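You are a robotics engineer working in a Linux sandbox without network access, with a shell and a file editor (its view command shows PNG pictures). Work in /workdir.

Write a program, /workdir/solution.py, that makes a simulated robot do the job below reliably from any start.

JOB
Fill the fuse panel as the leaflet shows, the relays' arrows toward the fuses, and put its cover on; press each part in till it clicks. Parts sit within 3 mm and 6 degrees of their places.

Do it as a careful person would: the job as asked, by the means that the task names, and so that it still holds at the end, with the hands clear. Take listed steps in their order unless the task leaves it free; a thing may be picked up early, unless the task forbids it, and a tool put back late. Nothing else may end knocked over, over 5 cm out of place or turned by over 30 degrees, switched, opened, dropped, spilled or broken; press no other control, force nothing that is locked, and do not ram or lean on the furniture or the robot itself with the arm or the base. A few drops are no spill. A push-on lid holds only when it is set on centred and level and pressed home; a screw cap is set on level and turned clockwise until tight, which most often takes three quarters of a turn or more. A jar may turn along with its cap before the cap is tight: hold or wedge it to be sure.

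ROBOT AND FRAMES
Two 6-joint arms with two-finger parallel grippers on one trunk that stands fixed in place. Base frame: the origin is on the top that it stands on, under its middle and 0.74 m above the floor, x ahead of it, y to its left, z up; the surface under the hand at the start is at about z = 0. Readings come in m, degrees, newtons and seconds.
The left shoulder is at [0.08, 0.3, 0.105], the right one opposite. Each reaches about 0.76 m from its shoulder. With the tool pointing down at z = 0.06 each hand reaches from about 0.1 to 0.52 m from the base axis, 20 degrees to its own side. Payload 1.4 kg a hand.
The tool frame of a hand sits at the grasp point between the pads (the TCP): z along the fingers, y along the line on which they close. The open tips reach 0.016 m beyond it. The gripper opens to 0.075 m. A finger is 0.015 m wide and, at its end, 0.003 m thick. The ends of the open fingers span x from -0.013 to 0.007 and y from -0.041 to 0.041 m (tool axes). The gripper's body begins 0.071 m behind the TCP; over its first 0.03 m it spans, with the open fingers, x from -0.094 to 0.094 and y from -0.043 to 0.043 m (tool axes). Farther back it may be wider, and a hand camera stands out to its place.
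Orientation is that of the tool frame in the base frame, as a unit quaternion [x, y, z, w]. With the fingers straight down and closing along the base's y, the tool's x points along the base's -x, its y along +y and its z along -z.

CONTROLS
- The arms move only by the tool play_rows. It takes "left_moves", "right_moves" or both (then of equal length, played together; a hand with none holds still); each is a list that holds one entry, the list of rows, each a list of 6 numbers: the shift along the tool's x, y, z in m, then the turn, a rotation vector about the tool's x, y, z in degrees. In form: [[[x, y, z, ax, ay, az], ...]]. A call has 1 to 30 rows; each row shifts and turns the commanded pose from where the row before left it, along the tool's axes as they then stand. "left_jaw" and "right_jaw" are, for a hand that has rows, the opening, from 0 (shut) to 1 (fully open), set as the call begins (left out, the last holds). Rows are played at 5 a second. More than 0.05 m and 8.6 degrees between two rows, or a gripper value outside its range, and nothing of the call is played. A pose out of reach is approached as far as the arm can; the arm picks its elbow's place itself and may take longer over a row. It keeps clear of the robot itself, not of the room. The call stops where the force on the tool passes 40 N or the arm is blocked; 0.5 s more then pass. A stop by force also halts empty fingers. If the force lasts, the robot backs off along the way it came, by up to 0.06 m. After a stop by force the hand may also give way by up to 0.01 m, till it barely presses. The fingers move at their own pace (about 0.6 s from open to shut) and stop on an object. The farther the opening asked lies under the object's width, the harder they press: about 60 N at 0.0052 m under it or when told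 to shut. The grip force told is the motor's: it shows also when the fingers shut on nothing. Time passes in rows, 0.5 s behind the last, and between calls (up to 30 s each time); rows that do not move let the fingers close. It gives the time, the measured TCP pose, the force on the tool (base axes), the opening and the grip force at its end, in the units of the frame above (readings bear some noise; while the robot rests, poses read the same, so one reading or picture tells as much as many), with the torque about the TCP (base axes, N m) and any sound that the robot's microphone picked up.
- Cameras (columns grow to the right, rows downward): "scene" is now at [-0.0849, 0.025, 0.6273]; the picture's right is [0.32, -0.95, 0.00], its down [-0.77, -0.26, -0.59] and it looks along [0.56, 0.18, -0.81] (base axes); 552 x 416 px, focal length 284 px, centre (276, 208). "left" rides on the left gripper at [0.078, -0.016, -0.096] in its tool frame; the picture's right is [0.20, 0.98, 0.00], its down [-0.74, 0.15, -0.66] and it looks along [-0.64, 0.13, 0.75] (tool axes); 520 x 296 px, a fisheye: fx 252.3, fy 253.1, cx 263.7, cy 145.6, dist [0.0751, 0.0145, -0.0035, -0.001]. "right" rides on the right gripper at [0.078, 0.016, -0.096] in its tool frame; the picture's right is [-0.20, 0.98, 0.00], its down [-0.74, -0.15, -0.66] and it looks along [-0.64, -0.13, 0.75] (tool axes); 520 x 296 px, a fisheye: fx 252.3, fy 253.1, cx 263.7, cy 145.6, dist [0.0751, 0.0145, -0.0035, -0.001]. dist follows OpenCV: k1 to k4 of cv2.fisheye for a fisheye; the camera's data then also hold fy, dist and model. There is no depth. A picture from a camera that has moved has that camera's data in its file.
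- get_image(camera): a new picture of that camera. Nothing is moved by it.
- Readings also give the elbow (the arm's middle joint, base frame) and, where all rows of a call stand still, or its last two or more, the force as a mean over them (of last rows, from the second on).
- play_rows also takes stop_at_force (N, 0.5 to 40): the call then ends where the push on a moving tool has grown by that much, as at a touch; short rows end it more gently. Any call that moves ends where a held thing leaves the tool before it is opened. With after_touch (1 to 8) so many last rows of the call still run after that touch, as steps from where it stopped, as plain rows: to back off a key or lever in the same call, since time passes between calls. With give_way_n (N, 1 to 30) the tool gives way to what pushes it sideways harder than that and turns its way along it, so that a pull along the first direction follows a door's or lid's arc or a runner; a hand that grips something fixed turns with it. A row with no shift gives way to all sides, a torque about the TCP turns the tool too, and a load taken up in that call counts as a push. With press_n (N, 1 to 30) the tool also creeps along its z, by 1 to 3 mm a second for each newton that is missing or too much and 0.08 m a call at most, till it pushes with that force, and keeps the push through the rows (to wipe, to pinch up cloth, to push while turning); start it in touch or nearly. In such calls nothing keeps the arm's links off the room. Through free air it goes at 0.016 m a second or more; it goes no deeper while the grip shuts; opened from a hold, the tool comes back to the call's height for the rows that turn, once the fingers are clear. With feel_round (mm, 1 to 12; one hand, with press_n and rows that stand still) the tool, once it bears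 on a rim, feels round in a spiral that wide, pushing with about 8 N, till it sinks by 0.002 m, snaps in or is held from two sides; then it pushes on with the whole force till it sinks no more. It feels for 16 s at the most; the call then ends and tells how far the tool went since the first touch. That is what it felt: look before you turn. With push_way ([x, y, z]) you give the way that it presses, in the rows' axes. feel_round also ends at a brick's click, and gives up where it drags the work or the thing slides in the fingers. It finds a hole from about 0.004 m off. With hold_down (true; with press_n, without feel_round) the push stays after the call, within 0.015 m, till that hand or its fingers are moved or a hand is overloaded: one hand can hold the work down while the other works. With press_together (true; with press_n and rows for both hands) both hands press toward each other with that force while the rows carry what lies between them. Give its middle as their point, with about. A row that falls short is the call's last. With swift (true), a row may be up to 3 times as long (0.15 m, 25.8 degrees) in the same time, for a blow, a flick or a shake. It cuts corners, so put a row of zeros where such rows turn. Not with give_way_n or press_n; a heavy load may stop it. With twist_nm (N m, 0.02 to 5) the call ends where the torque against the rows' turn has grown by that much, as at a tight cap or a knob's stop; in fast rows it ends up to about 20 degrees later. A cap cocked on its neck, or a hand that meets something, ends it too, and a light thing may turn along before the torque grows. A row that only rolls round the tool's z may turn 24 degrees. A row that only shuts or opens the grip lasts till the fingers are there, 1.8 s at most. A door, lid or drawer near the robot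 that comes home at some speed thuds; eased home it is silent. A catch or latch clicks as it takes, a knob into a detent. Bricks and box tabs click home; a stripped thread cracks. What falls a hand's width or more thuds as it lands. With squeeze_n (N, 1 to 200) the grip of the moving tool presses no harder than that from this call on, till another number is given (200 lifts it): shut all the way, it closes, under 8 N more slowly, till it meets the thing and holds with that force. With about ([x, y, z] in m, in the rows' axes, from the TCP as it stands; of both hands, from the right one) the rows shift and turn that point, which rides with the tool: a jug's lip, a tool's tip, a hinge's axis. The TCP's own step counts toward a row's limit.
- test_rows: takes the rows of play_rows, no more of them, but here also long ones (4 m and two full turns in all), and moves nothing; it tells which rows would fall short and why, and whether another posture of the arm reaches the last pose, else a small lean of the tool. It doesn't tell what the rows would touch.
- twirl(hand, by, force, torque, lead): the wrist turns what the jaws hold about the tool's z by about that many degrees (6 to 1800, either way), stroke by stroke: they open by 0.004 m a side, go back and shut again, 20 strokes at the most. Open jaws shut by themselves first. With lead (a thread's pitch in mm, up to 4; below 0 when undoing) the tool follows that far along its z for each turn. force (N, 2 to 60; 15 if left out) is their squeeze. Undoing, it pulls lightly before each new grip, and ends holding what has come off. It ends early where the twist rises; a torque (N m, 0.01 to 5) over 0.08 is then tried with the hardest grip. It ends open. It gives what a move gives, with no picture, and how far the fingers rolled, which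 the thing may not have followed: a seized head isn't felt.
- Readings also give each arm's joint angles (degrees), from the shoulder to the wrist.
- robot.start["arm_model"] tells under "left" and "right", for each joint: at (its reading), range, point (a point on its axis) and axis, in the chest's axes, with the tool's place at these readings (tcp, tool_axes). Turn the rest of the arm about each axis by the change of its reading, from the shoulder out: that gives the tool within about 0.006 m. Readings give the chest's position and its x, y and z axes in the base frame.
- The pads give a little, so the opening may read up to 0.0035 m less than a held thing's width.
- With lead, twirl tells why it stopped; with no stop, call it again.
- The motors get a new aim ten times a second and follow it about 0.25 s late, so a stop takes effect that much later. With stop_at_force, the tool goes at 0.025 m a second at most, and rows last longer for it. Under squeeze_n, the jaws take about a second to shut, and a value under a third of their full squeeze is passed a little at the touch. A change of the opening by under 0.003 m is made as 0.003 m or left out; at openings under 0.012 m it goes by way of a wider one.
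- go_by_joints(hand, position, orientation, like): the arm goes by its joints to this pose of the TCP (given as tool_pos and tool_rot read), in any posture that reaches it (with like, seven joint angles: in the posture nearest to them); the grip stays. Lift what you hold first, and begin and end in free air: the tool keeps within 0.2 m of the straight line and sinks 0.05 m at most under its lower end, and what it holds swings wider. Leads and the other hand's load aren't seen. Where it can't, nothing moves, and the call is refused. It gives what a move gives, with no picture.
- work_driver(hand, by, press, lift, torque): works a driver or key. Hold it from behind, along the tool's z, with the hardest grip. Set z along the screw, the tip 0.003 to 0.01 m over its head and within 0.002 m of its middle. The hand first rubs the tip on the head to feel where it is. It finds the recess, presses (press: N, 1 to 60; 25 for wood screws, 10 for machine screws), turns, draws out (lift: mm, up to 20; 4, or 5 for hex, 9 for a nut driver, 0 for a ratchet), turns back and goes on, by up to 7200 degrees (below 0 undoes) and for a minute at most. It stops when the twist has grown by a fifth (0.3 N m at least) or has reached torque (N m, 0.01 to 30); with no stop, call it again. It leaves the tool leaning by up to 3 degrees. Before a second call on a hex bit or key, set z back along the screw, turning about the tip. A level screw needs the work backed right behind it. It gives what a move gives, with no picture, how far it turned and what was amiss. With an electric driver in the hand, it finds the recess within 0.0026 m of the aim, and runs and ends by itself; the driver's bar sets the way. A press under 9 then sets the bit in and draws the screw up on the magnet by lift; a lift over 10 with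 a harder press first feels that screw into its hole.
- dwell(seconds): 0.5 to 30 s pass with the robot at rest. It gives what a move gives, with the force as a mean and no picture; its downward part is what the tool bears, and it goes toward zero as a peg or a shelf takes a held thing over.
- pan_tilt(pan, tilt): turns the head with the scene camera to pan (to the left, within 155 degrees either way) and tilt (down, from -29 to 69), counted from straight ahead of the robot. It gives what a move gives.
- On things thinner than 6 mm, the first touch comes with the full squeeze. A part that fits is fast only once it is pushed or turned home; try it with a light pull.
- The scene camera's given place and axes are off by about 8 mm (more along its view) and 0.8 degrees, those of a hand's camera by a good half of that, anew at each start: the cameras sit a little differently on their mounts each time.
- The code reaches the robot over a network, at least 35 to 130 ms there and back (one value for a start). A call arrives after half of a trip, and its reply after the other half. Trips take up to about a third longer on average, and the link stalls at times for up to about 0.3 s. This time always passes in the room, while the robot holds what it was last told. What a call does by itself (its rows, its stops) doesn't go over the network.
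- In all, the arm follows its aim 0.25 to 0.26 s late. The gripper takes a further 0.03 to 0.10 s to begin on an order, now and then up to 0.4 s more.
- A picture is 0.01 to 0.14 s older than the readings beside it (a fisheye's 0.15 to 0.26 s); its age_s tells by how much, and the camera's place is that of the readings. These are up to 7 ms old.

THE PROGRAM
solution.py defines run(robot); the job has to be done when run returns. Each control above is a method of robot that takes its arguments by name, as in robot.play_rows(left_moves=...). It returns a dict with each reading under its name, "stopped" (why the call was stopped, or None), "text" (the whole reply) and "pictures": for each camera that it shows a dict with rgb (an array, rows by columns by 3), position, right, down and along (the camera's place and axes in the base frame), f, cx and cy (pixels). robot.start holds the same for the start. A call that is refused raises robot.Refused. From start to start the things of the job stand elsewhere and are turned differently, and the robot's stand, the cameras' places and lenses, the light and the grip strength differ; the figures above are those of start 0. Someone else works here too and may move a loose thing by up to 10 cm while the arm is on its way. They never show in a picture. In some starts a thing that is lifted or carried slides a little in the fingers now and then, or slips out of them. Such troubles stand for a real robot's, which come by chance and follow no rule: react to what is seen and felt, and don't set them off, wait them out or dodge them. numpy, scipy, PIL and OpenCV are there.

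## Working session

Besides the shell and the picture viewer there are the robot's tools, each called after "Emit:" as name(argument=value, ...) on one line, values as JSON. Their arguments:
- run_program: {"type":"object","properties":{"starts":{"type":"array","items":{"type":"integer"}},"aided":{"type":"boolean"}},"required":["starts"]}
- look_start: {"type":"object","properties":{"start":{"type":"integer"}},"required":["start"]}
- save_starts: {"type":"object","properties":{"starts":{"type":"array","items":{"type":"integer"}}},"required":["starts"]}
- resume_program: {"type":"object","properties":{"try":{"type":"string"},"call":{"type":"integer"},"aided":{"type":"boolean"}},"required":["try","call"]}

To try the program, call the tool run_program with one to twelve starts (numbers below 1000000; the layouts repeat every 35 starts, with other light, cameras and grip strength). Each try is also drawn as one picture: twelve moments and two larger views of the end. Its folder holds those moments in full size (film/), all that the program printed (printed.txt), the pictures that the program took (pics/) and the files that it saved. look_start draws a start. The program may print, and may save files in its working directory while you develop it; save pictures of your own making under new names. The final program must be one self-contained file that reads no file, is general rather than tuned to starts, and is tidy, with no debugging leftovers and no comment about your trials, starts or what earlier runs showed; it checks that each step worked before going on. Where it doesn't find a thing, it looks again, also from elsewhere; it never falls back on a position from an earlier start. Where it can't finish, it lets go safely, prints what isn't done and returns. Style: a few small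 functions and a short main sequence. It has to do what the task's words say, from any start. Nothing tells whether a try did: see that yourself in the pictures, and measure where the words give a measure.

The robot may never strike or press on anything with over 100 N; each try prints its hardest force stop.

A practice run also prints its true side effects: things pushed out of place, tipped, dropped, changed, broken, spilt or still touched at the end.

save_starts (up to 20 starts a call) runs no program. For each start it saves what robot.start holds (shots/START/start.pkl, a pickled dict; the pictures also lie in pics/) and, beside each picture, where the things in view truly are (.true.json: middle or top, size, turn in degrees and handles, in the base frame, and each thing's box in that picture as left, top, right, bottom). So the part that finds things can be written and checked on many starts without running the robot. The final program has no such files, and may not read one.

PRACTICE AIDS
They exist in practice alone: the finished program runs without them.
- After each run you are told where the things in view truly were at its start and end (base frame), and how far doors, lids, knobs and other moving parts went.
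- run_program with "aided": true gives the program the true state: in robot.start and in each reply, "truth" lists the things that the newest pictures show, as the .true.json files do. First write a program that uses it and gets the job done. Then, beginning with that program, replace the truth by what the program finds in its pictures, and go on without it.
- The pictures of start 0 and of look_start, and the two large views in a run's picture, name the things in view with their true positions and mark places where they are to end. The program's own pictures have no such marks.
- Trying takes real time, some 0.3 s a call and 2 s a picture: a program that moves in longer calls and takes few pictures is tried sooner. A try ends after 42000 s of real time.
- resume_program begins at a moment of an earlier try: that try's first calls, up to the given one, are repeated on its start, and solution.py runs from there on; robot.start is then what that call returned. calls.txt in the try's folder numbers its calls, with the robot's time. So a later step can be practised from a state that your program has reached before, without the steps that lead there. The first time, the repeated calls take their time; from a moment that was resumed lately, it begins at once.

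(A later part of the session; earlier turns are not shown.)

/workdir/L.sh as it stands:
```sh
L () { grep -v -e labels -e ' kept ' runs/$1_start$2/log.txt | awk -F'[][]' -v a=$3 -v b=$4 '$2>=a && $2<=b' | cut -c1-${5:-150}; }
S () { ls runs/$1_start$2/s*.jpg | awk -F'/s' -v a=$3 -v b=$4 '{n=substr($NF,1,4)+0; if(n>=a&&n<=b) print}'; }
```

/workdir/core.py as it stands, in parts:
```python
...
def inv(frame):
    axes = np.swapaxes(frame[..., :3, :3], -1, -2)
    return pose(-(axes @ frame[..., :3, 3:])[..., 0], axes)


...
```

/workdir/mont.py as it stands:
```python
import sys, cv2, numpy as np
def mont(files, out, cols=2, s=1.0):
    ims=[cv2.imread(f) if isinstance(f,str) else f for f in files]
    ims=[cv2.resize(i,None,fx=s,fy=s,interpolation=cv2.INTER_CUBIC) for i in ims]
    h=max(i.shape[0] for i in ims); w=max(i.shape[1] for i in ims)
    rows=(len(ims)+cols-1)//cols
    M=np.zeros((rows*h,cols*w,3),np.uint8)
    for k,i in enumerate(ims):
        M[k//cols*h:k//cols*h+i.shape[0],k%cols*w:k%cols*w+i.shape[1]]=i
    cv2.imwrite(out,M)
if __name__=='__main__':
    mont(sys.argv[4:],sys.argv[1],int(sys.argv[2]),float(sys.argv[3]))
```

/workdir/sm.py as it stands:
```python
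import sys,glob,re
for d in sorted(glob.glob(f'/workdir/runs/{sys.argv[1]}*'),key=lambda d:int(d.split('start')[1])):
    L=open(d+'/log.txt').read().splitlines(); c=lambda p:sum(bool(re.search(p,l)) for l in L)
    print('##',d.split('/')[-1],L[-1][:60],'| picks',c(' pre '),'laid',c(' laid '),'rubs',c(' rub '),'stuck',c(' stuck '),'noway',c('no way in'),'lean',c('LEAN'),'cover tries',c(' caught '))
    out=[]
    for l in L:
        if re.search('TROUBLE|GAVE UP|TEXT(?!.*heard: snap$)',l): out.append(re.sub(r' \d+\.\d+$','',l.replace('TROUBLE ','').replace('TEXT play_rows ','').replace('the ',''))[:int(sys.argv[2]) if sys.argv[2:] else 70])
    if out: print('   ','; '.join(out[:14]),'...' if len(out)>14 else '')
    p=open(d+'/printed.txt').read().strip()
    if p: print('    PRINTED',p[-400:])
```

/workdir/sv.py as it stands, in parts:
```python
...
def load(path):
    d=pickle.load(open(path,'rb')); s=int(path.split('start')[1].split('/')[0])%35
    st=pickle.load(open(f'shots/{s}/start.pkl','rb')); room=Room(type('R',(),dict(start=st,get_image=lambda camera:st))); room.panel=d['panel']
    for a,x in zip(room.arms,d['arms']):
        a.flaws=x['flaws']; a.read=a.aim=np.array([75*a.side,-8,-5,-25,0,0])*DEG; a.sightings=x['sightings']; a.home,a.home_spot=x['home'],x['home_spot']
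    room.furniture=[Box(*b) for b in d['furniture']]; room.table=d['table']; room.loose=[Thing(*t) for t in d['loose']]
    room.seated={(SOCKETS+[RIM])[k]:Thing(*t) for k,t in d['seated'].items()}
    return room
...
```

Emit:
run_program(starts=[48,49,50,51,53,54,56,57,58])

```text
start 48: the program ran to its end; ended at 4360 s after 2342 calls; force stops 2, the hardest at 42 N; side effects: none; picture: runs/048_start48/film.png
truly, at the start (base frame, m): fifty amp fuse middle [0.404, 0.066, 0.005], turned 166.0 degrees; thirty amp fuse middle [0.209, 0.026, 0.005], turned -84.0 degrees; twenty amp fuse middle [0.191, 0.292, 0.005], turned -83.0 degrees; sixty amp fuse middle [0.499, -0.159, 0.005], turned 89.0 degrees; forty amp fuse middle [0.434, 0.162, 0.005], turned -133.0 degrees; thirty amp fuse middle [0.137, -0.069, 0.005], turned -140.0 degrees; twenty amp fuse middle [0.048, 0.122, 0.005], turned -115.0 degrees; sixty amp fuse middle [0.362, 0.071, 0.005], turned -68.0 degrees; fifty amp fuse middle [0.309, 0.347, 0.005], turned 108.0 degrees; twenty amp fuse middle [0.176, 0.148, 0.005], turned 109.0 degrees; forty amp fuse middle [0.436, 0.086, 0.005], turned 155.0 degrees; thirty amp fuse middle [0.39, 0.345, 0.005], turned 111.0 degrees; grey relay middle [0.112, -0.447, 0.014], turned 101.0 degrees; white relay middle [0.323, -0.382, 0.014], turned 118.0 degrees; grey relay middle [0.228, -0.216, 0.014], turned 122.0 degrees; grey relay middle [0.435, -0.126, 0.014], turned -123.0 degrees
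truly, at the end (base frame, m): fifty amp fuse middle [0.331, -0.025, 0.039], turned 90.0 degrees; thirty amp fuse middle [0.331, -0.175, 0.039], turned 90.0 degrees; twenty amp fuse middle [0.279, -0.115, 0.039], turned 90.0 degrees; sixty amp fuse middle [0.279, -0.055, 0.039], turned 90.0 degrees; forty amp fuse middle [0.279, -0.145, 0.038], turned 90.0 degrees; thirty amp fuse middle [0.331, -0.055, 0.038], turned 90.0 degrees; twenty amp fuse middle [0.279, -0.025, 0.038], turned 90.0 degrees; sixty amp fuse middle [0.331, -0.115, 0.038], turned 90.0 degrees; fifty amp fuse middle [0.279, -0.085, 0.039], turned 90.0 degrees; twenty amp fuse middle [0.331, -0.085, 0.038], turned 90.0 degrees; forty amp fuse middle [0.331, -0.145, 0.038], turned 90.0 degrees; thirty amp fuse middle [0.279, -0.175, 0.039], turned 90.0 degrees; grey relay middle [0.383, -0.016, 0.041], turned -90.0 degrees; white relay middle [0.383, -0.058, 0.041], turned -90.0 degrees; grey relay middle [0.383, -0.142, 0.042], turned -90.0 degrees; grey relay middle [0.383, -0.1, 0.042], turned -90.0 degrees

start 49: the program ran to its end; ended at 3615 s after 2041 calls; force stops 2, the hardest at 47 N; side effects: none; picture: runs/048_start49/film.png
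truly, at the start (base frame, m): fifty amp fuse middle [0.452, 0.338, 0.005], turned -108.0 degrees; thirty amp fuse middle [0.448, 0.168, 0.005], turned -148.0 degrees; twenty amp fuse middle [0.492, 0.229, 0.005], turned 65.0 degrees; sixty amp fuse middle [0.491, 0.514, 0.005], turned -104.0 degrees; forty amp fuse middle [0.154, 0.219, 0.005], turned 125.0 degrees; thirty amp fuse middle [0.203, 0.493, 0.005], turned -136.0 degrees; twenty amp fuse middle [0.416, 0.441, 0.005], turned -96.0 degrees; sixty amp fuse middle [0.386, 0.366, 0.005], turned 26.0 degrees; fifty amp fuse middle [0.274, 0.36, 0.005], turned -23.0 degrees; twenty amp fuse middle [0.479, 0.578, 0.005], turned 114.0 degrees; forty amp fuse middle [0.155, 0.307, 0.005], turned 130.0 degrees; thirty amp fuse middle [0.336, 0.347, 0.007], turned 68.0 degrees; grey relay middle [0.138, -0.13, 0.014], turned -10.0 degrees; white relay middle [0.178, 0.144, 0.014], turned 97.0 degrees; grey relay middle [0.181, -0.243, 0.014], turned -31.0 degrees; grey relay middle [0.556, 0.122, 0.014], turned -176.0 degrees
truly, at the end (base frame, m): fifty amp fuse middle [0.279, 0.215, 0.039], turned 90.0 degrees; thirty amp fuse middle [0.331, 0.245, 0.038], turned 90.0 degrees; twenty amp fuse middle [0.331, 0.215, 0.038], turned 90.0 degrees; sixty amp fuse middle [0.331, 0.185, 0.039], turned -90.0 degrees; forty amp fuse middle [0.331, 0.155, 0.039], turned 90.0 degrees; thirty amp fuse middle [0.279, 0.125, 0.039], turned -90.0 degrees; twenty amp fuse middle [0.279, 0.275, 0.038], turned 90.0 degrees; sixty amp fuse middle [0.279, 0.245, 0.038], turned 90.0 degrees; fifty amp fuse middle [0.331, 0.275, 0.039], turned 90.0 degrees; twenty amp fuse middle [0.279, 0.185, 0.039], turned 90.0 degrees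; forty amp fuse middle [0.279, 0.155, 0.038], turned 90.0 degrees; thirty amp fuse middle [0.331, 0.125, 0.039], turned 90.0 degrees; grey relay middle [0.383, 0.284, 0.042], turned -90.0 degrees; white relay middle [0.383, 0.242, 0.042], turned -90.0 degrees; grey relay middle [0.383, 0.2, 0.042], turned -91.0 degrees; grey relay middle [0.383, 0.159, 0.042], turned -90.0 degrees

start 50: the program ran to its end; ended at 3239 s after 1938 calls; force stops 2, the hardest at 47 N; side effects: none; picture: runs/048_start50/film.png
truly, at the start (base frame, m): fifty amp fuse middle [0.137, 0.25, 0.005], turned 172.0 degrees; thirty amp fuse middle [0.502, 0.173, 0.005], turned -169.0 degrees; twenty amp fuse middle [0.249, 0.262, 0.005], turned -52.0 degrees; sixty amp fuse middle [0.158, 0.1, 0.005], turned 10.0 degrees; forty amp fuse middle [0.485, 0.303, 0.005], turned -87.0 degrees; thirty amp fuse middle [0.204, 0.086, 0.005], turned 84.0 degrees; twenty amp fuse middle [0.208, 0.228, 0.005], turned 114.0 degrees; sixty amp fuse middle [0.517, 0.507, 0.005], turned -63.0 degrees; fifty amp fuse middle [0.212, 0.349, 0.005], turned -31.0 degrees; twenty amp fuse middle [0.351, 0.578, 0.005], turned -155.0 degrees; forty amp fuse middle [0.223, 0.154, 0.005], turned -98.0 degrees; thirty amp fuse middle [0.454, 0.107, 0.005], turned 171.0 degrees; grey relay middle [0.498, -0.014, 0.014], turned -45.0 degrees; white relay middle [0.335, -0.133, 0.014], turned 168.0 degrees; grey relay middle [0.189, -0.001, 0.014], turned 136.0 degrees; grey relay middle [0.172, -0.061, 0.014], turned 23.0 degrees
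truly, at the end (base frame, m): fifty amp fuse middle [0.331, 0.175, 0.039], turned 90.0 degrees; thirty amp fuse middle [0.279, 0.025, 0.039], turned 90.0 degrees; twenty amp fuse middle [0.279, 0.085, 0.039], turned 90.0 degrees; sixty amp fuse middle [0.331, 0.085, 0.039], turned 90.0 degrees; forty amp fuse middle [0.279, 0.055, 0.038], turned 90.0 degrees; thirty amp fuse middle [0.331, 0.145, 0.039], turned 90.0 degrees; twenty amp fuse middle [0.331, 0.115, 0.039], turned 90.0 degrees; sixty amp fuse middle [0.279, 0.145, 0.039], turned 90.0 degrees; fifty amp fuse middle [0.279, 0.115, 0.039], turned 90.0 degrees; twenty amp fuse middle [0.279, 0.175, 0.039], turned 90.0 degrees; forty amp fuse middle [0.331, 0.055, 0.039], turned 90.0 degrees; thirty amp fuse middle [0.331, 0.025, 0.038], turned 90.0 degrees; grey relay middle [0.383, 0.058, 0.041], turned -90.0 degrees; white relay middle [0.383, 0.016, 0.042], turned -90.0 degrees; grey relay middle [0.383, 0.184, 0.042], turned -90.0 degrees; grey relay middle [0.383, 0.1, 0.042], turned -90.0 degrees

start 51: the program ran to its end; ended at 3019 s after 1813 calls; force stops 0; side effects: none; picture: runs/048_start51/film.png
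truly, at the start (base frame, m): fifty amp fuse middle [0.491, 0.062, 0.005], turned -157.0 degrees; thirty amp fuse middle [0.493, -0.014, 0.005], turned 164.0 degrees; twenty amp fuse middle [0.48, 0.236, 0.005], turned -36.0 degrees; sixty amp fuse middle [0.49, -0.077, 0.005], turned 120.0 degrees; forty amp fuse middle [0.432, 0.071, 0.005], turned 21.0 degrees; thirty amp fuse middle [0.188, 0.191, 0.005], turned 128.0 degrees; twenty amp fuse middle [0.101, -0.165, 0.005], turned -121.0 degrees; sixty amp fuse middle [0.219, -0.128, 0.005], turned -14.0 degrees; fifty amp fuse middle [0.326, -0.065, 0.009], turned 90.0 degrees; twenty amp fuse middle [0.359, 0.304, 0.005], turned -12.0 degrees; forty amp fuse middle [0.417, 0.163, 0.005], turned 12.0 degrees; thirty amp fuse middle [0.081, 0.029, 0.005], turned -123.0 degrees; grey relay middle [0.343, -0.365, 0.014], turned -162.0 degrees; white relay middle [0.173, -0.201, 0.014], turned -130.0 degrees; grey relay middle [0.108, -0.657, 0.014], turned -4.0 degrees; grey relay middle [0.381, -0.449, 0.014], turned -152.0 degrees
truly, at the end (base frame, m): fifty amp fuse middle [0.279, -0.185, 0.039], turned 90.0 degrees; thirty amp fuse middle [0.279, -0.275, 0.039], turned 90.0 degrees; twenty amp fuse middle [0.279, -0.215, 0.038], turned 90.0 degrees; sixty amp fuse middle [0.279, -0.155, 0.039], turned 90.0 degrees; forty amp fuse middle [0.279, -0.245, 0.038], turned 90.0 degrees; thirty amp fuse middle [0.331, -0.155, 0.038], turned 90.0 degrees; twenty amp fuse middle [0.331, -0.185, 0.039], turned 90.0 degrees; sixty amp fuse middle [0.331, -0.215, 0.038], turned 90.0 degrees; fifty amp fuse middle [0.331, -0.125, 0.039], turned 90.0 degrees; twenty amp fuse middle [0.279, -0.125, 0.039], turned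 90.0 degrees; forty amp fuse middle [0.331, -0.245, 0.038], turned 90.0 degrees; thirty amp fuse middle [0.331, -0.275, 0.038], turned 90.0 degrees; grey relay middle [0.383, -0.116, 0.042], turned -90.0 degrees; white relay middle [0.383, -0.158, 0.042], turned -90.0 degrees; grey relay middle [0.383, -0.242, 0.043], turned -90.0 degrees; grey relay middle [0.383, -0.2, 0.042], turned -90.0 degrees

start 53: the program ran to its end; ended at 3281 s after 1980 calls; force stops 2, the hardest at 55 N; side effects: none; picture: runs/048_start53/film.png
truly, at the start (base frame, m): fifty amp fuse middle [0.478, 0.365, 0.005], turned -158.0 degrees; thirty amp fuse middle [0.353, 0.374, 0.005], turned 122.0 degrees; twenty amp fuse middle [0.494, 0.243, 0.005], turned 92.0 degrees; sixty amp fuse middle [0.193, 0.185, 0.005], turned -144.0 degrees; forty amp fuse middle [0.206, 0.655, 0.005], turned 76.0 degrees; thirty amp fuse middle [0.311, 0.334, 0.009], turned 136.0 degrees; twenty amp fuse middle [0.493, 0.545, 0.005], turned 65.0 degrees; sixty amp fuse middle [0.453, 0.665, 0.005], turned -80.0 degrees; fifty amp fuse middle [0.216, 0.515, 0.005], turned 178.0 degrees; twenty amp fuse middle [0.43, 0.513, 0.005], turned 58.0 degrees; forty amp fuse middle [0.414, 0.37, 0.005], turned -148.0 degrees; thirty amp fuse middle [0.17, 0.278, 0.005], turned -46.0 degrees; grey relay middle [0.119, 0.161, 0.014], turned 108.0 degrees; white relay middle [0.433, 0.053, 0.014], turned -30.0 degrees; grey relay middle [0.445, 0.124, 0.014], turned 159.0 degrees; grey relay middle [0.213, 0.093, 0.014], turned 87.0 degrees
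truly, at the end (base frame, m): fifty amp fuse middle [0.331, 0.275, 0.039], turned 90.0 degrees; thirty amp fuse middle [0.279, 0.125, 0.039], turned 90.0 degrees; twenty amp fuse middle [0.331, 0.215, 0.038], turned 90.0 degrees; sixty amp fuse middle [0.331, 0.185, 0.039], turned 90.0 degrees; forty amp fuse middle [0.279, 0.155, 0.039], turned 90.0 degrees; twenty amp fuse middle [0.279, 0.185, 0.039], turned 90.0 degrees; sixty amp fuse middle [0.279, 0.245, 0.039], turned 90.0 degrees; fifty amp fuse middle [0.279, 0.215, 0.039], turned 90.0 degrees; twenty amp fuse middle [0.279, 0.275, 0.039], turned 90.0 degrees; forty amp fuse middle [0.331, 0.155, 0.039], turned 90.0 degrees; thirty amp fuse middle [0.331, 0.245, 0.038], turned 90.0 degrees; grey relay middle [0.383, 0.158, 0.042], turned -90.0 degrees; white relay middle [0.383, 0.117, 0.042], turned -90.0 degrees; grey relay middle [0.383, 0.284, 0.042], turned -91.0 degrees; grey relay middle [0.383, 0.2, 0.042], turned -90.0 degrees; white relay middle [0.383, 0.242, 0.042], turned -90.0 degrees

start 54: the program ran to its end; ended at 2902 s after 1753 calls; force stops 0; side effects: none; picture: runs/048_start54/film.png
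truly, at the start (base frame, m): fifty amp fuse middle [0.289, 0.332, 0.005], turned -158.0 degrees; thirty amp fuse middle [0.181, 0.195, 0.005], turned 5.0 degrees; twenty amp fuse middle [0.428, 0.061, 0.005], turned -95.0 degrees; sixty amp fuse middle [0.425, -0.144, 0.005], turned -84.0 degrees; forty amp fuse middle [0.347, -0.021, 0.005], turned -25.0 degrees; thirty amp fuse middle [0.435, 0.229, 0.005], turned 99.0 degrees; twenty amp fuse middle [0.257, -0.019, 0.009], turned 142.0 degrees; sixty amp fuse middle [0.168, -0.121, 0.005], turned -12.0 degrees; fifty amp fuse middle [0.18, 0.002, 0.005], turned 108.0 degrees; twenty amp fuse middle [0.228, 0.321, 0.005], turned -29.0 degrees; forty amp fuse middle [0.368, 0.037, 0.005], turned 135.0 degrees; thirty amp fuse middle [0.385, 0.172, 0.005], turned 121.0 degrees; grey relay middle [0.333, -0.395, 0.014], turned 87.0 degrees; white relay middle [0.16, -0.237, 0.014], turned 37.0 degrees; grey relay middle [0.14, -0.483, 0.014], turned -23.0 degrees; grey relay middle [0.384, -0.223, 0.014], turned 0.0 degrees
truly, at the end (base frame, m): fifty amp fuse middle [0.281, -0.075, 0.039], turned 90.0 degrees; thirty amp fuse middle [0.281, -0.225, 0.038], turned 90.0 degrees; twenty amp fuse middle [0.229, -0.165, 0.039], turned 90.0 degrees; sixty amp fuse middle [0.281, -0.165, 0.039], turned 90.0 degrees; forty amp fuse middle [0.229, -0.195, 0.038], turned 90.0 degrees; thirty amp fuse middle [0.281, -0.105, 0.039], turned 90.0 degrees; twenty amp fuse middle [0.229, -0.075, 0.039], turned -90.0 degrees; sixty amp fuse middle [0.229, -0.105, 0.039], turned 90.0 degrees; fifty amp fuse middle [0.229, -0.135, 0.039], turned 90.0 degrees; twenty amp fuse middle [0.281, -0.135, 0.039], turned 90.0 degrees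; forty amp fuse middle [0.281, -0.195, 0.039], turned 90.0 degrees; thirty amp fuse middle [0.229, -0.225, 0.039], turned 90.0 degrees; grey relay middle [0.333, -0.15, 0.042], turned -90.0 degrees; white relay middle [0.333, -0.108, 0.042], turned -91.0 degrees; grey relay middle [0.333, -0.192, 0.042], turned -90.0 degrees; grey relay middle [0.333, -0.066, 0.041], turned -90.0 degrees

start 56: the program ran to its end; ended at 3432 s after 2047 calls; force stops 0; side effects: none; picture: runs/048_start56/film.png
truly, at the start (base frame, m): fifty amp fuse middle [0.379, -0.003, 0.005], turned 58.0 degrees; thirty amp fuse middle [0.455, 0.003, 0.005], turned 110.0 degrees; twenty amp fuse middle [0.101, -0.023, 0.005], turned 138.0 degrees; sixty amp fuse middle [0.21, -0.107, 0.005], turned 2.0 degrees; forty amp fuse middle [0.452, 0.233, 0.005], turned 164.0 degrees; thirty amp fuse middle [0.346, 0.305, 0.005], turned -114.0 degrees; twenty amp fuse middle [0.3, -0.005, 0.005], turned -27.0 degrees; sixty amp fuse middle [0.429, 0.086, 0.005], turned 104.0 degrees; fifty amp fuse middle [0.2, 0.092, 0.005], turned 127.0 degrees; twenty amp fuse middle [0.467, 0.177, 0.005], turned -25.0 degrees; forty amp fuse middle [0.487, 0.292, 0.005], turned 144.0 degrees; thirty amp fuse middle [0.139, -0.092, 0.005], turned -39.0 degrees; grey relay middle [0.472, -0.27, 0.014], turned 68.0 degrees; white relay middle [0.448, -0.16, 0.014], turned 157.0 degrees; grey relay middle [0.208, -0.659, 0.014], turned -61.0 degrees; grey relay middle [0.173, -0.514, 0.014], turned 177.0 degrees
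truly, at the end (base frame, m): fifty amp fuse middle [0.279, -0.135, 0.038], turned 90.0 degrees; thirty amp fuse middle [0.331, -0.105, 0.039], turned 90.0 degrees; twenty amp fuse middle [0.279, -0.075, 0.039], turned 90.0 degrees; sixty amp fuse middle [0.331, -0.165, 0.038], turned 90.0 degrees; forty amp fuse middle [0.331, -0.195, 0.039], turned 90.0 degrees; thirty amp fuse middle [0.279, -0.225, 0.038], turned 90.0 degrees; twenty amp fuse middle [0.331, -0.135, 0.039], turned 90.0 degrees; sixty amp fuse middle [0.279, -0.105, 0.038], turned 90.0 degrees; fifty amp fuse middle [0.331, -0.075, 0.038], turned 90.0 degrees; twenty amp fuse middle [0.279, -0.165, 0.038], turned -90.0 degrees; forty amp fuse middle [0.279, -0.195, 0.039], turned 90.0 degrees; thirty amp fuse middle [0.331, -0.225, 0.039], turned 90.0 degrees; grey relay middle [0.383, -0.066, 0.041], turned -90.0 degrees; white relay middle [0.383, -0.108, 0.041], turned -90.0 degrees; grey relay middle [0.383, -0.15, 0.041], turned -90.0 degrees; grey relay middle [0.383, -0.192, 0.042], turned -90.0 degrees

start 57: the program ran to its end; ended at 2886 s after 1724 calls; force stops 1, the hardest at 40 N; side effects: none; picture: runs/048_start57/film.png
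truly, at the start (base frame, m): fifty amp fuse middle [0.495, 0.283, 0.005], turned 155.0 degrees; thirty amp fuse middle [0.473, 0.349, 0.005], turned -138.0 degrees; twenty amp fuse middle [0.193, 0.442, 0.005], turned 15.0 degrees; sixty amp fuse middle [0.457, 0.519, 0.005], turned -176.0 degrees; forty amp fuse middle [0.258, 0.54, 0.005], turned -51.0 degrees; thirty amp fuse middle [0.442, 0.272, 0.005], turned -131.0 degrees; sixty amp fuse middle [0.478, 0.416, 0.005], turned -114.0 degrees; fifty amp fuse middle [0.142, 0.154, 0.005], turned 4.0 degrees; twenty amp fuse middle [0.201, 0.183, 0.005], turned -2.0 degrees; forty amp fuse middle [0.413, 0.399, 0.005], turned 174.0 degrees; thirty amp fuse middle [0.388, 0.233, 0.005], turned 98.0 degrees; grey relay middle [0.356, -0.404, 0.014], turned 108.0 degrees; white relay middle [0.087, -0.116, 0.014], turned 50.0 degrees; grey relay middle [0.216, -0.011, 0.014], turned -105.0 degrees; grey relay middle [0.438, 0.086, 0.014], turned 98.0 degrees; white relay middle [0.458, -0.001, 0.014], turned -102.0 degrees
truly, at the end (base frame, m): fifty amp fuse middle [0.279, 0.115, 0.039], turned 90.0 degrees; thirty amp fuse middle [0.279, 0.025, 0.039], turned -90.0 degrees; twenty amp fuse middle [0.279, 0.085, 0.039], turned -90.0 degrees; sixty amp fuse middle [0.279, 0.145, 0.038], turned 90.0 degrees; forty amp fuse middle [0.279, 0.055, 0.038], turned 90.0 degrees; thirty amp fuse middle [0.331, 0.145, 0.039], turned 90.0 degrees; twenty amp fuse middle [0.279, 0.175, 0.04], turned 90.0 degrees; sixty amp fuse middle [0.331, 0.085, 0.039], turned 90.0 degrees; fifty amp fuse middle [0.331, 0.175, 0.038], turned 90.0 degrees; twenty amp fuse middle [0.331, 0.115, 0.038], turned 90.0 degrees; forty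 amp fuse middle [0.331, 0.055, 0.038], turned 90.0 degrees; thirty amp fuse middle [0.331, 0.025, 0.038], turned 90.0 degrees; grey relay middle [0.383, 0.058, 0.042], turned -90.0 degrees; white relay middle [0.383, 0.016, 0.042], turned -90.0 degrees; grey relay middle [0.383, 0.1, 0.042], turned -90.0 degrees; grey relay middle [0.383, 0.184, 0.041], turned -90.0 degrees

start 58: the program ran to its end; ended at 3119 s after 1839 calls; force stops 0; side effects: none; picture: runs/048_start58/film.png
truly, at the start (base frame, m): fifty amp fuse middle [0.349, -0.033, 0.005], turned -144.0 degrees; thirty amp fuse middle [0.124, 0.079, 0.005], turned -149.0 degrees; twenty amp fuse middle [0.43, 0.051, 0.005], turned -125.0 degrees; sixty amp fuse middle [0.417, -0.044, 0.005], turned -167.0 degrees; forty amp fuse middle [0.513, -0.025, 0.005], turned 142.0 degrees; thirty amp fuse middle [0.375, 0.202, 0.005], turned -171.0 degrees; twenty amp fuse middle [0.22, -0.132, 0.005], turned 98.0 degrees; sixty amp fuse middle [0.317, 0.287, 0.005], turned 40.0 degrees; fifty amp fuse middle [0.12, -0.005, 0.005], turned 172.0 degrees; twenty amp fuse middle [0.09, -0.143, 0.005], turned 173.0 degrees; forty amp fuse middle [0.51, 0.155, 0.005], turned 27.0 degrees; thirty amp fuse middle [0.232, 0.254, 0.005], turned 176.0 degrees; grey relay middle [0.255, -0.505, 0.025], turned -90.0 degrees; white relay middle [0.165, -0.326, 0.014], turned -18.0 degrees; grey relay middle [0.08, -0.464, 0.014], turned -90.0 degrees; grey relay middle [0.163, -0.185, 0.014], turned 8.0 degrees
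truly, at the end (base frame, m): fifty amp fuse middle [0.331, -0.125, 0.039], turned 90.0 degrees; thirty amp fuse middle [0.331, -0.275, 0.039], turned 90.0 degrees; twenty amp fuse middle [0.331, -0.185, 0.039], turned 90.0 degrees; sixty amp fuse middle [0.331, -0.215, 0.038], turned 90.0 degrees; forty amp fuse middle [0.331, -0.245, 0.039], turned 90.0 degrees; thirty amp fuse middle [0.279, -0.275, 0.038], turned 90.0 degrees; twenty amp fuse middle [0.279, -0.215, 0.038], turned 90.0 degrees; sixty amp fuse middle [0.279, -0.155, 0.038], turned 90.0 degrees; fifty amp fuse middle [0.279, -0.185, 0.039], turned 90.0 degrees; twenty amp fuse middle [0.279, -0.125, 0.039], turned -90.0 degrees; forty amp fuse middle [0.279, -0.245, 0.038], turned 90.0 degrees; thirty amp fuse middle [0.331, -0.155, 0.038], turned 90.0 degrees; grey relay middle [0.383, -0.242, 0.041], turned -90.0 degrees; white relay middle [0.383, -0.158, 0.042], turned -90.0 degrees; grey relay middle [0.383, -0.2, 0.042], turned -90.0 degrees; grey relay middle [0.383, -0.116, 0.041], turned -90.0 degrees
```

```bash
cd /workdir && python3 sm.py 048 80; for r in runs/048*/; do echo $r $(grep pressed $r/log.txt | awk '{printf "%s%s ", ($3=="True"?"":"!"), $4}'); grep -v -e labels -e kept $r/log.txt | grep -A1 'TEXT.*limit' | sed 's/the force on the tool passed its limit//; s/(the readings are from after the stop)//' | cut -c1-90;  done
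```

```text
## 048_start48 [2342] END 18 4360.3 cpu 912 MB 276 | picks 32 laid 5 rubs 18 stuck 0 noway 0 lean 2 cover tries 1
    [346]  left hand out of reach, approached as far as arm can: row 5 (row 5: arm w; [347]  left hand out of reach, approached as far as arm can: row 1 (row 1: arm w; [348]  left hand out of reach, approached as far as arm can: row 1 (row 1: arm w; [530] a part is not where it was; [542] a part is not where it was; [568] right hand met something on its way to grey part; [691] a part is not where it was; [827]  left hand out of reach, approached as far as arm can: row 2 (row 2: arm w; [827] left arm fell short; [1676]  left hand out of reach, approached as far as arm can: row 4 (row 4: arm ; [1676] left arm fell short; [1710]  left hand out of reach, approached as far as arm can: row 2 (row 2: arm ; [1710] left arm fell short; [1889]  left hand out of reach, approached as far as arm can: row 3 (row 3: arm  ...
## 048_start49 [2041] END 18 3614.9 cpu 643 MB 224 | picks 34 laid 14 rubs 17 stuck 0 noway 0 lean 6 cover tries 1
    [1166] left hand met something on its way to blue part; [1278] left hand met something on its way to orange part 
## 048_start50 [1938] END 18 3238.7 cpu 597 MB 239 | picks 25 laid 6 rubs 17 stuck 0 noway 0 lean 1 cover tries 1
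    [292] a part is not where it was; [462] a part is not where it was; [570] a part is not where it was; [1146] no hand can get at red part; [1165] row 18 (left hand): held thing left tool; [1165] left arm was stopped: stopped in row 18 (left hand): held thing left tool 
## 048_start51 [1813] END 18 3019.1 cpu 549 MB 232 | picks 26 laid 8 rubs 19 stuck 0 noway 0 lean 1 cover tries 1
    [214] a part is not where it was; [226] a part is not where it was; [1175] right hand missed yellow part 
## 048_start53 [1980] END 18 3281.4 cpu 564 MB 216 | picks 33 laid 14 rubs 17 stuck 0 noway 0 lean 2 cover tries 1
    [458]  right hand out of reach, approached as far as arm can: row 6 (row 6: arm ; [458] right arm fell short; [1645] a part is not where it was 
## 048_start54 [1753] END 18 2901.5 cpu 542 MB 233 | picks 23 laid 4 rubs 17 stuck 0 noway 0 lean 1 cover tries 1
    [1217] right hand missed yellow part; [1568] a part is not where it was 
## 048_start56 [2047] END 18 3431.5 cpu 743 MB 285 | picks 23 laid 5 rubs 17 stuck 0 noway 0 lean 2 cover tries 1
    [327] a part is not where it was; [344] a part is not where it was; [373] no hand can get at grey part; [482] a part is not where it was; [493] white part is not where it was; [622] a part is not where it was; [640] a part is not where it was; [652] no hand can get at grey part; [893]  right hand out of reach, approached as far as arm can: row 11 (row 11: jo; [1156] right hand missed yellow part 
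## 048_start57 [1724] END 18 2886.1 cpu 430 MB 226 | picks 24 laid 5 rubs 17 stuck 0 noway 0 lean 2 cover tries 1
    [1385] left hand met something on its way to yellow part; [1386]  left hand out of reach, approached as far as arm can: row 4 (row 4: join; [1387]  left hand out of reach, approached as far as arm can: row 1 (row 1: join 
## 048_start58 [1839] END 18 3119.4 cpu 630 MB 235 | picks 28 laid 9 rubs 17 stuck 0 noway 0 lean 1 cover tries 1
    [571] a part is not where it was; [779] right hand met something on its way to red part; [1272] right hand missed orange part 
runs/048_start48/ 18 12 18 18 12 23 12 18 12 18 31 12 12 12 18 18 18 12
[905] TEXT play_rows row 3 (right hand):  at 42 N  heard: snap
[905] pressed True 23 F 2.1 1747.2
--
[1189] TEXT play_rows row 4 (right hand):  at 40 N  heard: snap
[1189] pressed True 18 F 1.3 2242.5
runs/048_start49/ 12 18 18 18 18 18 23 18 18 18 12 18 18 27 12 23 18 18
[838] TEXT play_rows row 6 (left hand):  at 47 N  heard: snap
[838] pressed True 23 F 4.4 1542.3
--
[1779] TEXT play_rows row 8 (left hand):  at 40 N  heard: snap
[1779] pressed True 23 F 4.6 3205.9
runs/048_start50/ 12 12 12 18 18 31 23 18 18 18 12 27 18 23 18 18 18 23
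[853] TEXT play_rows row 2 (left hand):  at 40 N  heard: snap
[853] pressed True 31 F 4.6 1443.8
--
[1440] TEXT play_rows row 4 (left hand):  at 47 N  heard: snap
[1440] pressed True 27 F 2.6 2456.5
runs/048_start51/ 12 12 18 18 12 23 18 18 18 12 23 12 18 18 12 23 27 18
runs/048_start53/ 12 12 12 12 12 12 23 18 27 18 18 18 12 12 18 18 31 12
[807] TEXT play_rows row 8 (left hand):  at 55 N  heard: snap
[807] pressed True 23 F 2.7 1403.7
--
[1735] TEXT play_rows row 3 (left hand):  at 40 N  heard: snap
[1735] pressed True 18 F 2.6 2911.9
runs/048_start54/ 18 18 12 18 12 31 12 12 18 12 12 31 27 12 12 12 12 12
runs/048_start56/ 18 18 18 12 12 23 12 12 12 18 18 27 18 18 18 18 12 18
runs/048_start57/ 12 12 12 12 12 18 23 27 23 18 12 18 18 18 18 23 12 23
[1522] TEXT play_rows row 3 (right hand):  at 40 N  heard: snap
[1522] pressed True 23 F 3.2 2578.3
runs/048_start58/ 18 12 12 12 12 18 12 12 23 31 12 12 18 18 18 12 12 18
```

```bash
cd /workdir && . ./L.sh; f() { sed 's/TEXT play_rows//; s/out of reach, approached as far as the arm can/OOR/'; }; L 048 48 330 700 200 | f | grep -v -e gauge -e rub -e snap -e eased -e home -e check -e print -e offered -e ' load ' -e pressed | cut -c1-130; echo; L 048 48 1660 2200 200 | f | grep -v -e gauge -e rub -e snap -e eased -e home -e check -e print -e offered -e ' load ' -e pressed | cut -c1-130
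```

```text
[338] pre white left 1 tilt 20 open 43.7 q 0.73 cost 3.29
[344] down [-1.4 1.6 1.3]
[346]   left hand OOR: row 5 (row 5: the arm would meet the other arm; short by 0.008 m and 0.0 degrees)
[347]   left hand OOR: row 1 (row 1: the arm would meet the other arm; short by 0.021 m and 1.0 degrees)
[348]   left hand OOR: row 1 (row 1: the arm would meet the other arm; short by 0.022 m and 1.0 degrees)
[386] insert right 4 axis 1
[410] === seated 2 cpu 125
[416] inspected grey [232.2 -220.8 13.8] [0.0 1.0 0.0] 0.89 753.1
[423] pre grey right 2 tilt 0 open 54.0 q 0.74 cost 6.06
[428] down [-1.3 -1.1 -1.1]
[430] no offer [0.0 -1.0 -0.0]
[435] laid [128.3 54.2 14.5]
[455] inspected grey [125.0 53.0 17.1] [0.0 -1.0 0.0] 0.89 826.9
[462] pre grey left 0 tilt 2 open 43.7 q 1.06 cost 0.04
[466] down [0.0 0.7 -0.6]
[491] insert right 3 axis 1
[516] === seated 3 cpu 168
[530] inspected None 963.3
[530] TROUBLE a part is not where it was 963.3
[542] inspected None 989.9
[542] TROUBLE a part is not where it was 989.9
[555] inspected grey [259.2 -335.6 13.1] [-0.8 -0.5 -0.0] 0.63 1034.7
[562] pre grey right 1 tilt 19 open 43.7 q 0.75 cost 3.44
[568] LEAN right 8 [-0.3 1.1 2.5 -2.9 0.0 0.4] [-17.2 13.0 24.0 -13.3 -4.3 -73.5]
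[568] down [1.6 1.7 8.1]
[568] TROUBLE the right hand met something on its way to the grey part 1077.1
[575] inspected grey [116.6 -452.7 13.8] [0.0 1.0 0.0] 0.83 1086.7
[582] pre grey right 0 tilt 14 open 43.7 q 0.89 cost 0.3
[585] down [-0.7 2.1 -0.8]
[587] no offer [0.0 -1.0 0.3]
[592] laid [146.9 -161.8 13.8]
[600] inspected grey [147.5 -163.0 13.8] [-1.0 0.0 0.0] 0.89 1128.1
[607] pre grey right 1 tilt 0 open 43.7 q 1.03 cost 0.03
[611] down [-1.1 -1.5 -2.2]
[649] insert left 0 axis 1
[674] === seated 4 cpu 285
[691] inspected None 1312.3
[691] TROUBLE a part is not where it was 1312.3

[1661] inspected blue [174.3 -152.9 5.5] [-1.0 0.0 0.0] 1.28 3043.9
[1670] pre blue left 1 tilt 0 open 45.2 q 1.15 cost 0.23
[1676]   left hand OOR: row 4 (row 4: the arm would meet the robot's body; short by 0.008 m and 1.0 degrees)
[1676] TROUBLE the left arm fell short 3085.2
[1695] inspected blue [174.6 -153.7 4.8] [-1.0 0.0 0.0] 1.29 3125.8
[1704] pre blue left 1 tilt 0 open 45.2 q 1.14 cost 0.23
[1710]   left hand OOR: row 2 (row 2: the arm would meet the robot's body; short by 0.006 m and 2.0 degrees)
[1710] TROUBLE the left arm fell short 3171.1
[1736] searched blue 5 [174.5 -154.0 4.5] 1.3 5.59
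[1794] searched blue 18 [174.5 -153.9 4.5] 1.3 5.59
[1863] searched blue 34 [174.5 -153.8 4.5] 1.3 5.49
[1875] inspected blue [174.8 -152.6 3.8] [-1.0 0.0 0.0] 1.21 3458.7
[1887] pre blue left 1 tilt 0 open 45.2 q 1.15 cost 0.66
[1889]   left hand OOR: row 3 (row 3: the arm would meet the robot's body; short by 0.004 m and 0.0 degrees)
[1889] TROUBLE the left arm fell short 3501.7
[1907] inspected blue [175.3 -153.5 4.0] [-1.0 0.0 0.0] 1.23 3541.1
[1917] pre blue left 1 tilt 0 open 45.2 q 1.16 cost 0.66
[1923]   left hand OOR: row 2 (row 2: the arm would meet the robot's body; short by 0.003 m and 0.0 degrees)
[1923] TROUBLE the left arm fell short 3585.1
[1942] inspected blue [175.0 -153.7 3.6] [-1.0 0.0 0.0] 1.28 3631.4
[1952] pre blue left 1 tilt 0 open 45.2 q 1.17 cost 0.66
[1955]   left hand OOR: row 4 (row 4: the arm would meet the robot's body; short by 0.003 m and 0.0 degrees)
[1955] TROUBLE the left arm fell short 3673.7
[1981] searched blue 5 [175.7 -154.3 4.5] 0.91 0.47
[2038] searched blue 17 [175.7 -154.1 4.5] 0.91 0.48
[2110] searched blue 34 [171.0 -154.4 4.5] 1.08 0.93
[2122] inspected blue [174.7 -153.2 4.6] [-1.0 -0.0 0.0] 1.12 3936.7
[2133] pre blue left 1 tilt 0 open 45.2 q 1.17 cost 0.23
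[2139]   left hand OOR: row 3 (row 3: the arm would meet the robot's body; short by 0.009 m and 1.0 degrees)
[2139] TROUBLE the left arm fell short 3984.5
[2157] inspected blue [174.4 -152.7 4.1] [-1.0 0.0 0.0] 1.21 4023.1
[2163] refused
[2173] pre blue left 1 tilt 0 open 36.2 q 1.19 cost 1.03
[2179]   left hand OOR: row 4 (row 4: the arm would meet the robot's body; short by 0.003 m and 0.0 degrees)
[2179] TROUBLE the left arm fell short 4074.8
[2198] inspected blue [175.3 -153.2 5.5] [-1.0 0.0 0.0] 1.2 4118.3
```

```bash
cd /workdir && cat sv.py; python3 - <<'E'
import pickle,glob,numpy as np
np.set_printoptions(precision=0,suppress=True,linewidth=170)
for d in sorted(glob.glob('runs/04[578]*/k.state')):
    s=pickle.load(open(d,'rb')); P=np.linalg.inv(s['panel'])
    print(d[5:-8],s['panel'][:2,3]*1000,[(str(((P@f)[:2,3]*1000)),int(np.degrees(np.arctan2(f[0,1],f[1,1]))),int(h[0]*1000)) for f,h in s['furniture'][2:]],len(s['loose']))
E
rm -f v/a.png; . ./L.sh; python3 mont.py v/a.png 4 1 $(S 048 48 555 570) $(S 048 56 480 500); ls runs/048_start48/ | grep -v '^s[0-9]' | head -50 | tr '\n' ' '
```

```text
from core import *
import pickle,glob,time
from mont import mont
np.set_printoptions(precision=1,suppress=True,linewidth=170)
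def unpack(d):
    v = View.__new__(View); vars(v).update(d); v.screens = [Box(*b) for b in d.get('screens', [])]; return v
def survey(s):
    d=pickle.load(open(sorted(glob.glob(f'runs/*_start{s}/survey.pk'))[-1],'rb')); d['views']=[unpack(v) for v in d['views']]; d['scenes']=[unpack(v) for v in d['scenes']]; return d
def bgr(v): return v.rgb[...,::-1].clip(0,255).astype(np.uint8).copy()
import sys; sys.path.insert(0,'dev')
def offline(s,run=None):
    f=sorted(glob.glob(f'runs/{run or "*"}_start{s}/cal.state'))[-1]; d=pickle.load(open(f,'rb'))
    st=pickle.load(open(f'shots/{s}/start.pkl','rb')); room=Room(type('R',(),dict(start=st,get_image=lambda camera:st))); room.panel=d['panel']
    for a,x in zip(room.arms,d['arms']): a.flaws=x['flaws']; a.read=a.aim=x['read']
    return room
COL = {'twenty': 'yellow', 'thirty': 'green', 'forty': 'orange', 'fifty': 'red', 'sixty': 'blue', 'grey': 'grey', 'white': 'white'}
def load(path):
    d=pickle.load(open(path,'rb')); s=int(path.split('start')[1].split('/')[0])%35
    st=pickle.load(open(f'shots/{s}/start.pkl','rb')); room=Room(type('R',(),dict(start=st,get_image=lambda camera:st))); room.panel=d['panel']
    for a,x in zip(room.arms,d['arms']):
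        a.flaws=x['flaws']; a.read=a.aim=np.array([75*a.side,-8,-5,-25,0,0])*DEG; a.sightings=x['sightings']; a.home,a.home_spot=x['home'],x['home_spot']
    room.furniture=[Box(*b) for b in d['furniture']]; room.table=d['table']; room.loose=[Thing(*t) for t in d['loose']]
    room.seated={(SOCKETS+[RIM])[k]:Thing(*t) for k,t in d['seated'].items()}
    return room
import json as _j
from PIL import Image
def views_of(room,d,lo,hi):
    out=[]
    for f in sorted(glob.glob(d+'/pics/*.png'),key=lambda f:int(f.split('/')[-1].split('_')[0])):
        n,cam=f.split('/')[-1][:-4].split('_'); n=int(n)
        if not lo<=n<=hi or cam=='scene': continue
        pic=_j.load(open(f[:-4]+'.json')); pic['rgb']=np.array(Image.open(f).convert('RGB'))
        arm=room.arms[cam=='right']; v=View(pic)
        keep=arm.read; arm.read=arm.aim=arm.solve(pose(arm.flaws[24:])@v.frame@inv(arm.mount))[0]; arm.opening=0
        arm.robot=type('R',(),dict(get_image=staticmethod(lambda camera,pic=pic:{'pictures':{camera:pic}})))
        v=room.look(arm); v.n=n; out.append(v); arm.read=arm.aim=keep
    return out
def survey_views(room,d):
    fs=sorted(glob.glob(d+'/pics/*.png'),key=lambda f:int(f.split('/')[-1].split('_')[0]))
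    L=open(d+'/log.txt').read().splitlines(); n=[int(l[1:l.index(']')]) for l in L if ' found ' in l][0]
    k=sum('get_image' in l for l in open(d+'/calls.txt').read().splitlines()[:n])
    fs=fs[3:3+k]; hand=[f for f in fs[2:] if 'scene' not in f]; num=lambda f:int(f.split('/')[-1].split('_')[0])
    skip=sum(len(a.sightings) for a in room.arms)
    pic=_j.load(open([f for f in fs if 'scene' in f][-1][:-4]+'.json')); pic['rgb']=np.array(Image.open([f for f in fs if 'scene' in f][-1]).convert('RGB'))
    return views_of(room,d,num(hand[skip]),num(hand[-1])),View(pic)
def rgbmap(ev,level):
    for e in ev:
        for c in range(3): e.maps['c%d'%c]=e.view.rgb[...,c].copy()
    *m,w=overlay(ev,CELLS+level*Z,['c2','c1','c0']); return (np.dstack(m)*255).astype(np.uint8).copy(),w
045_start72 [ 331. -199.] [('[ -6. 293.]', 0, 60), ('[ -80. -310.]', 1, 21)] 18
045_start90 [332.  97.] [('[ -9. 291.]', 1, 60), ('[ -73. -304.]', 0, 21)] 18
047_start101 [ 332. -151.] [('[ -9. 293.]', 0, 60), ('[ -73. -307.]', 0, 21)] 18
047_start39 [335.  98.] [('[ -8. 289.]', 0, 60), ('[ -80. -305.]', 0, 21)] 18
047_start40 [333. 198.] [('[-11. 291.]', -1, 60), ('[ -82. -310.]', 0, 21)] 18
047_start43 [ 334. -201.] [('[-11. 294.]', 1, 60), ('[ -79. -306.]', 0, 21)] 18
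047_start45 [333. 199.] [('[ -6. 292.]', 0, 60), ('[ -78. -303.]', 0, 21)] 18
047_start46 [ 334. -150.] [('[-12. 294.]', 0, 60), ('[ -79. -308.]', 0, 21)] 18
047_start71 [ 333. -200.] [('[ -3. 291.]', 0, 60), ('[ -79. -308.]', 0, 21)] 18
047_start97 [234.  -1.] [('[-11. 292.]', 0, 60), ('[ -78. -306.]', 0, 21)] 18
048_start48 [ 333. -101.] [('[ -8. 291.]', 0, 60), ('[ -77. -304.]', 0, 21)] 18
048_start49 [333. 200.] [('[ -9. 292.]', 0, 60), ('[ -82. -302.]', -1, 21)] 18
048_start50 [333. 100.] [('[ -7. 288.]', 0, 60), ('[ -79. -312.]', 0, 21)] 18
048_start51 [ 334. -199.] [('[ -6. 291.]', 0, 60), ('[ -80. -309.]', 0, 21)] 18
048_start53 [333. 200.] [('[ -3. 291.]', 0, 60), ('[ -83. -312.]', -2, 21)] 18
048_start54 [ 283. -150.] [('[ -7. 293.]', 0, 60), ('[ -77. -300.]', 0, 21)] 18
048_start56 [ 335. -151.] [('[ -8. 294.]', 0, 60), ('[ -78. -302.]', 0, 21)] 18
048_start57 [334. 100.] [('[ -7. 292.]', 0, 60), ('[ -79. -306.]', 0, 21)] 18
048_start58 [ 334. -200.] [('[-13. 292.]', 1, 60), ('[ -77. -309.]', 0, 21)] 18
c.state calls.txt data.pk film film.png i0.state i1.state i10.state i11.state i12.state i13.state i14.state i15.state i16.state i2.state i3.state i4.state i5.state i6.state i7.state i8.state i9.state k.state k1.state k10.state k11.state k12.state k13.state k14.state k15.state k16.state k17.state k18.state k2.state k3.state k4.state k5.state k6.state k7.state k8.state k9.state log.txt pics printed.txt solution.py 
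```

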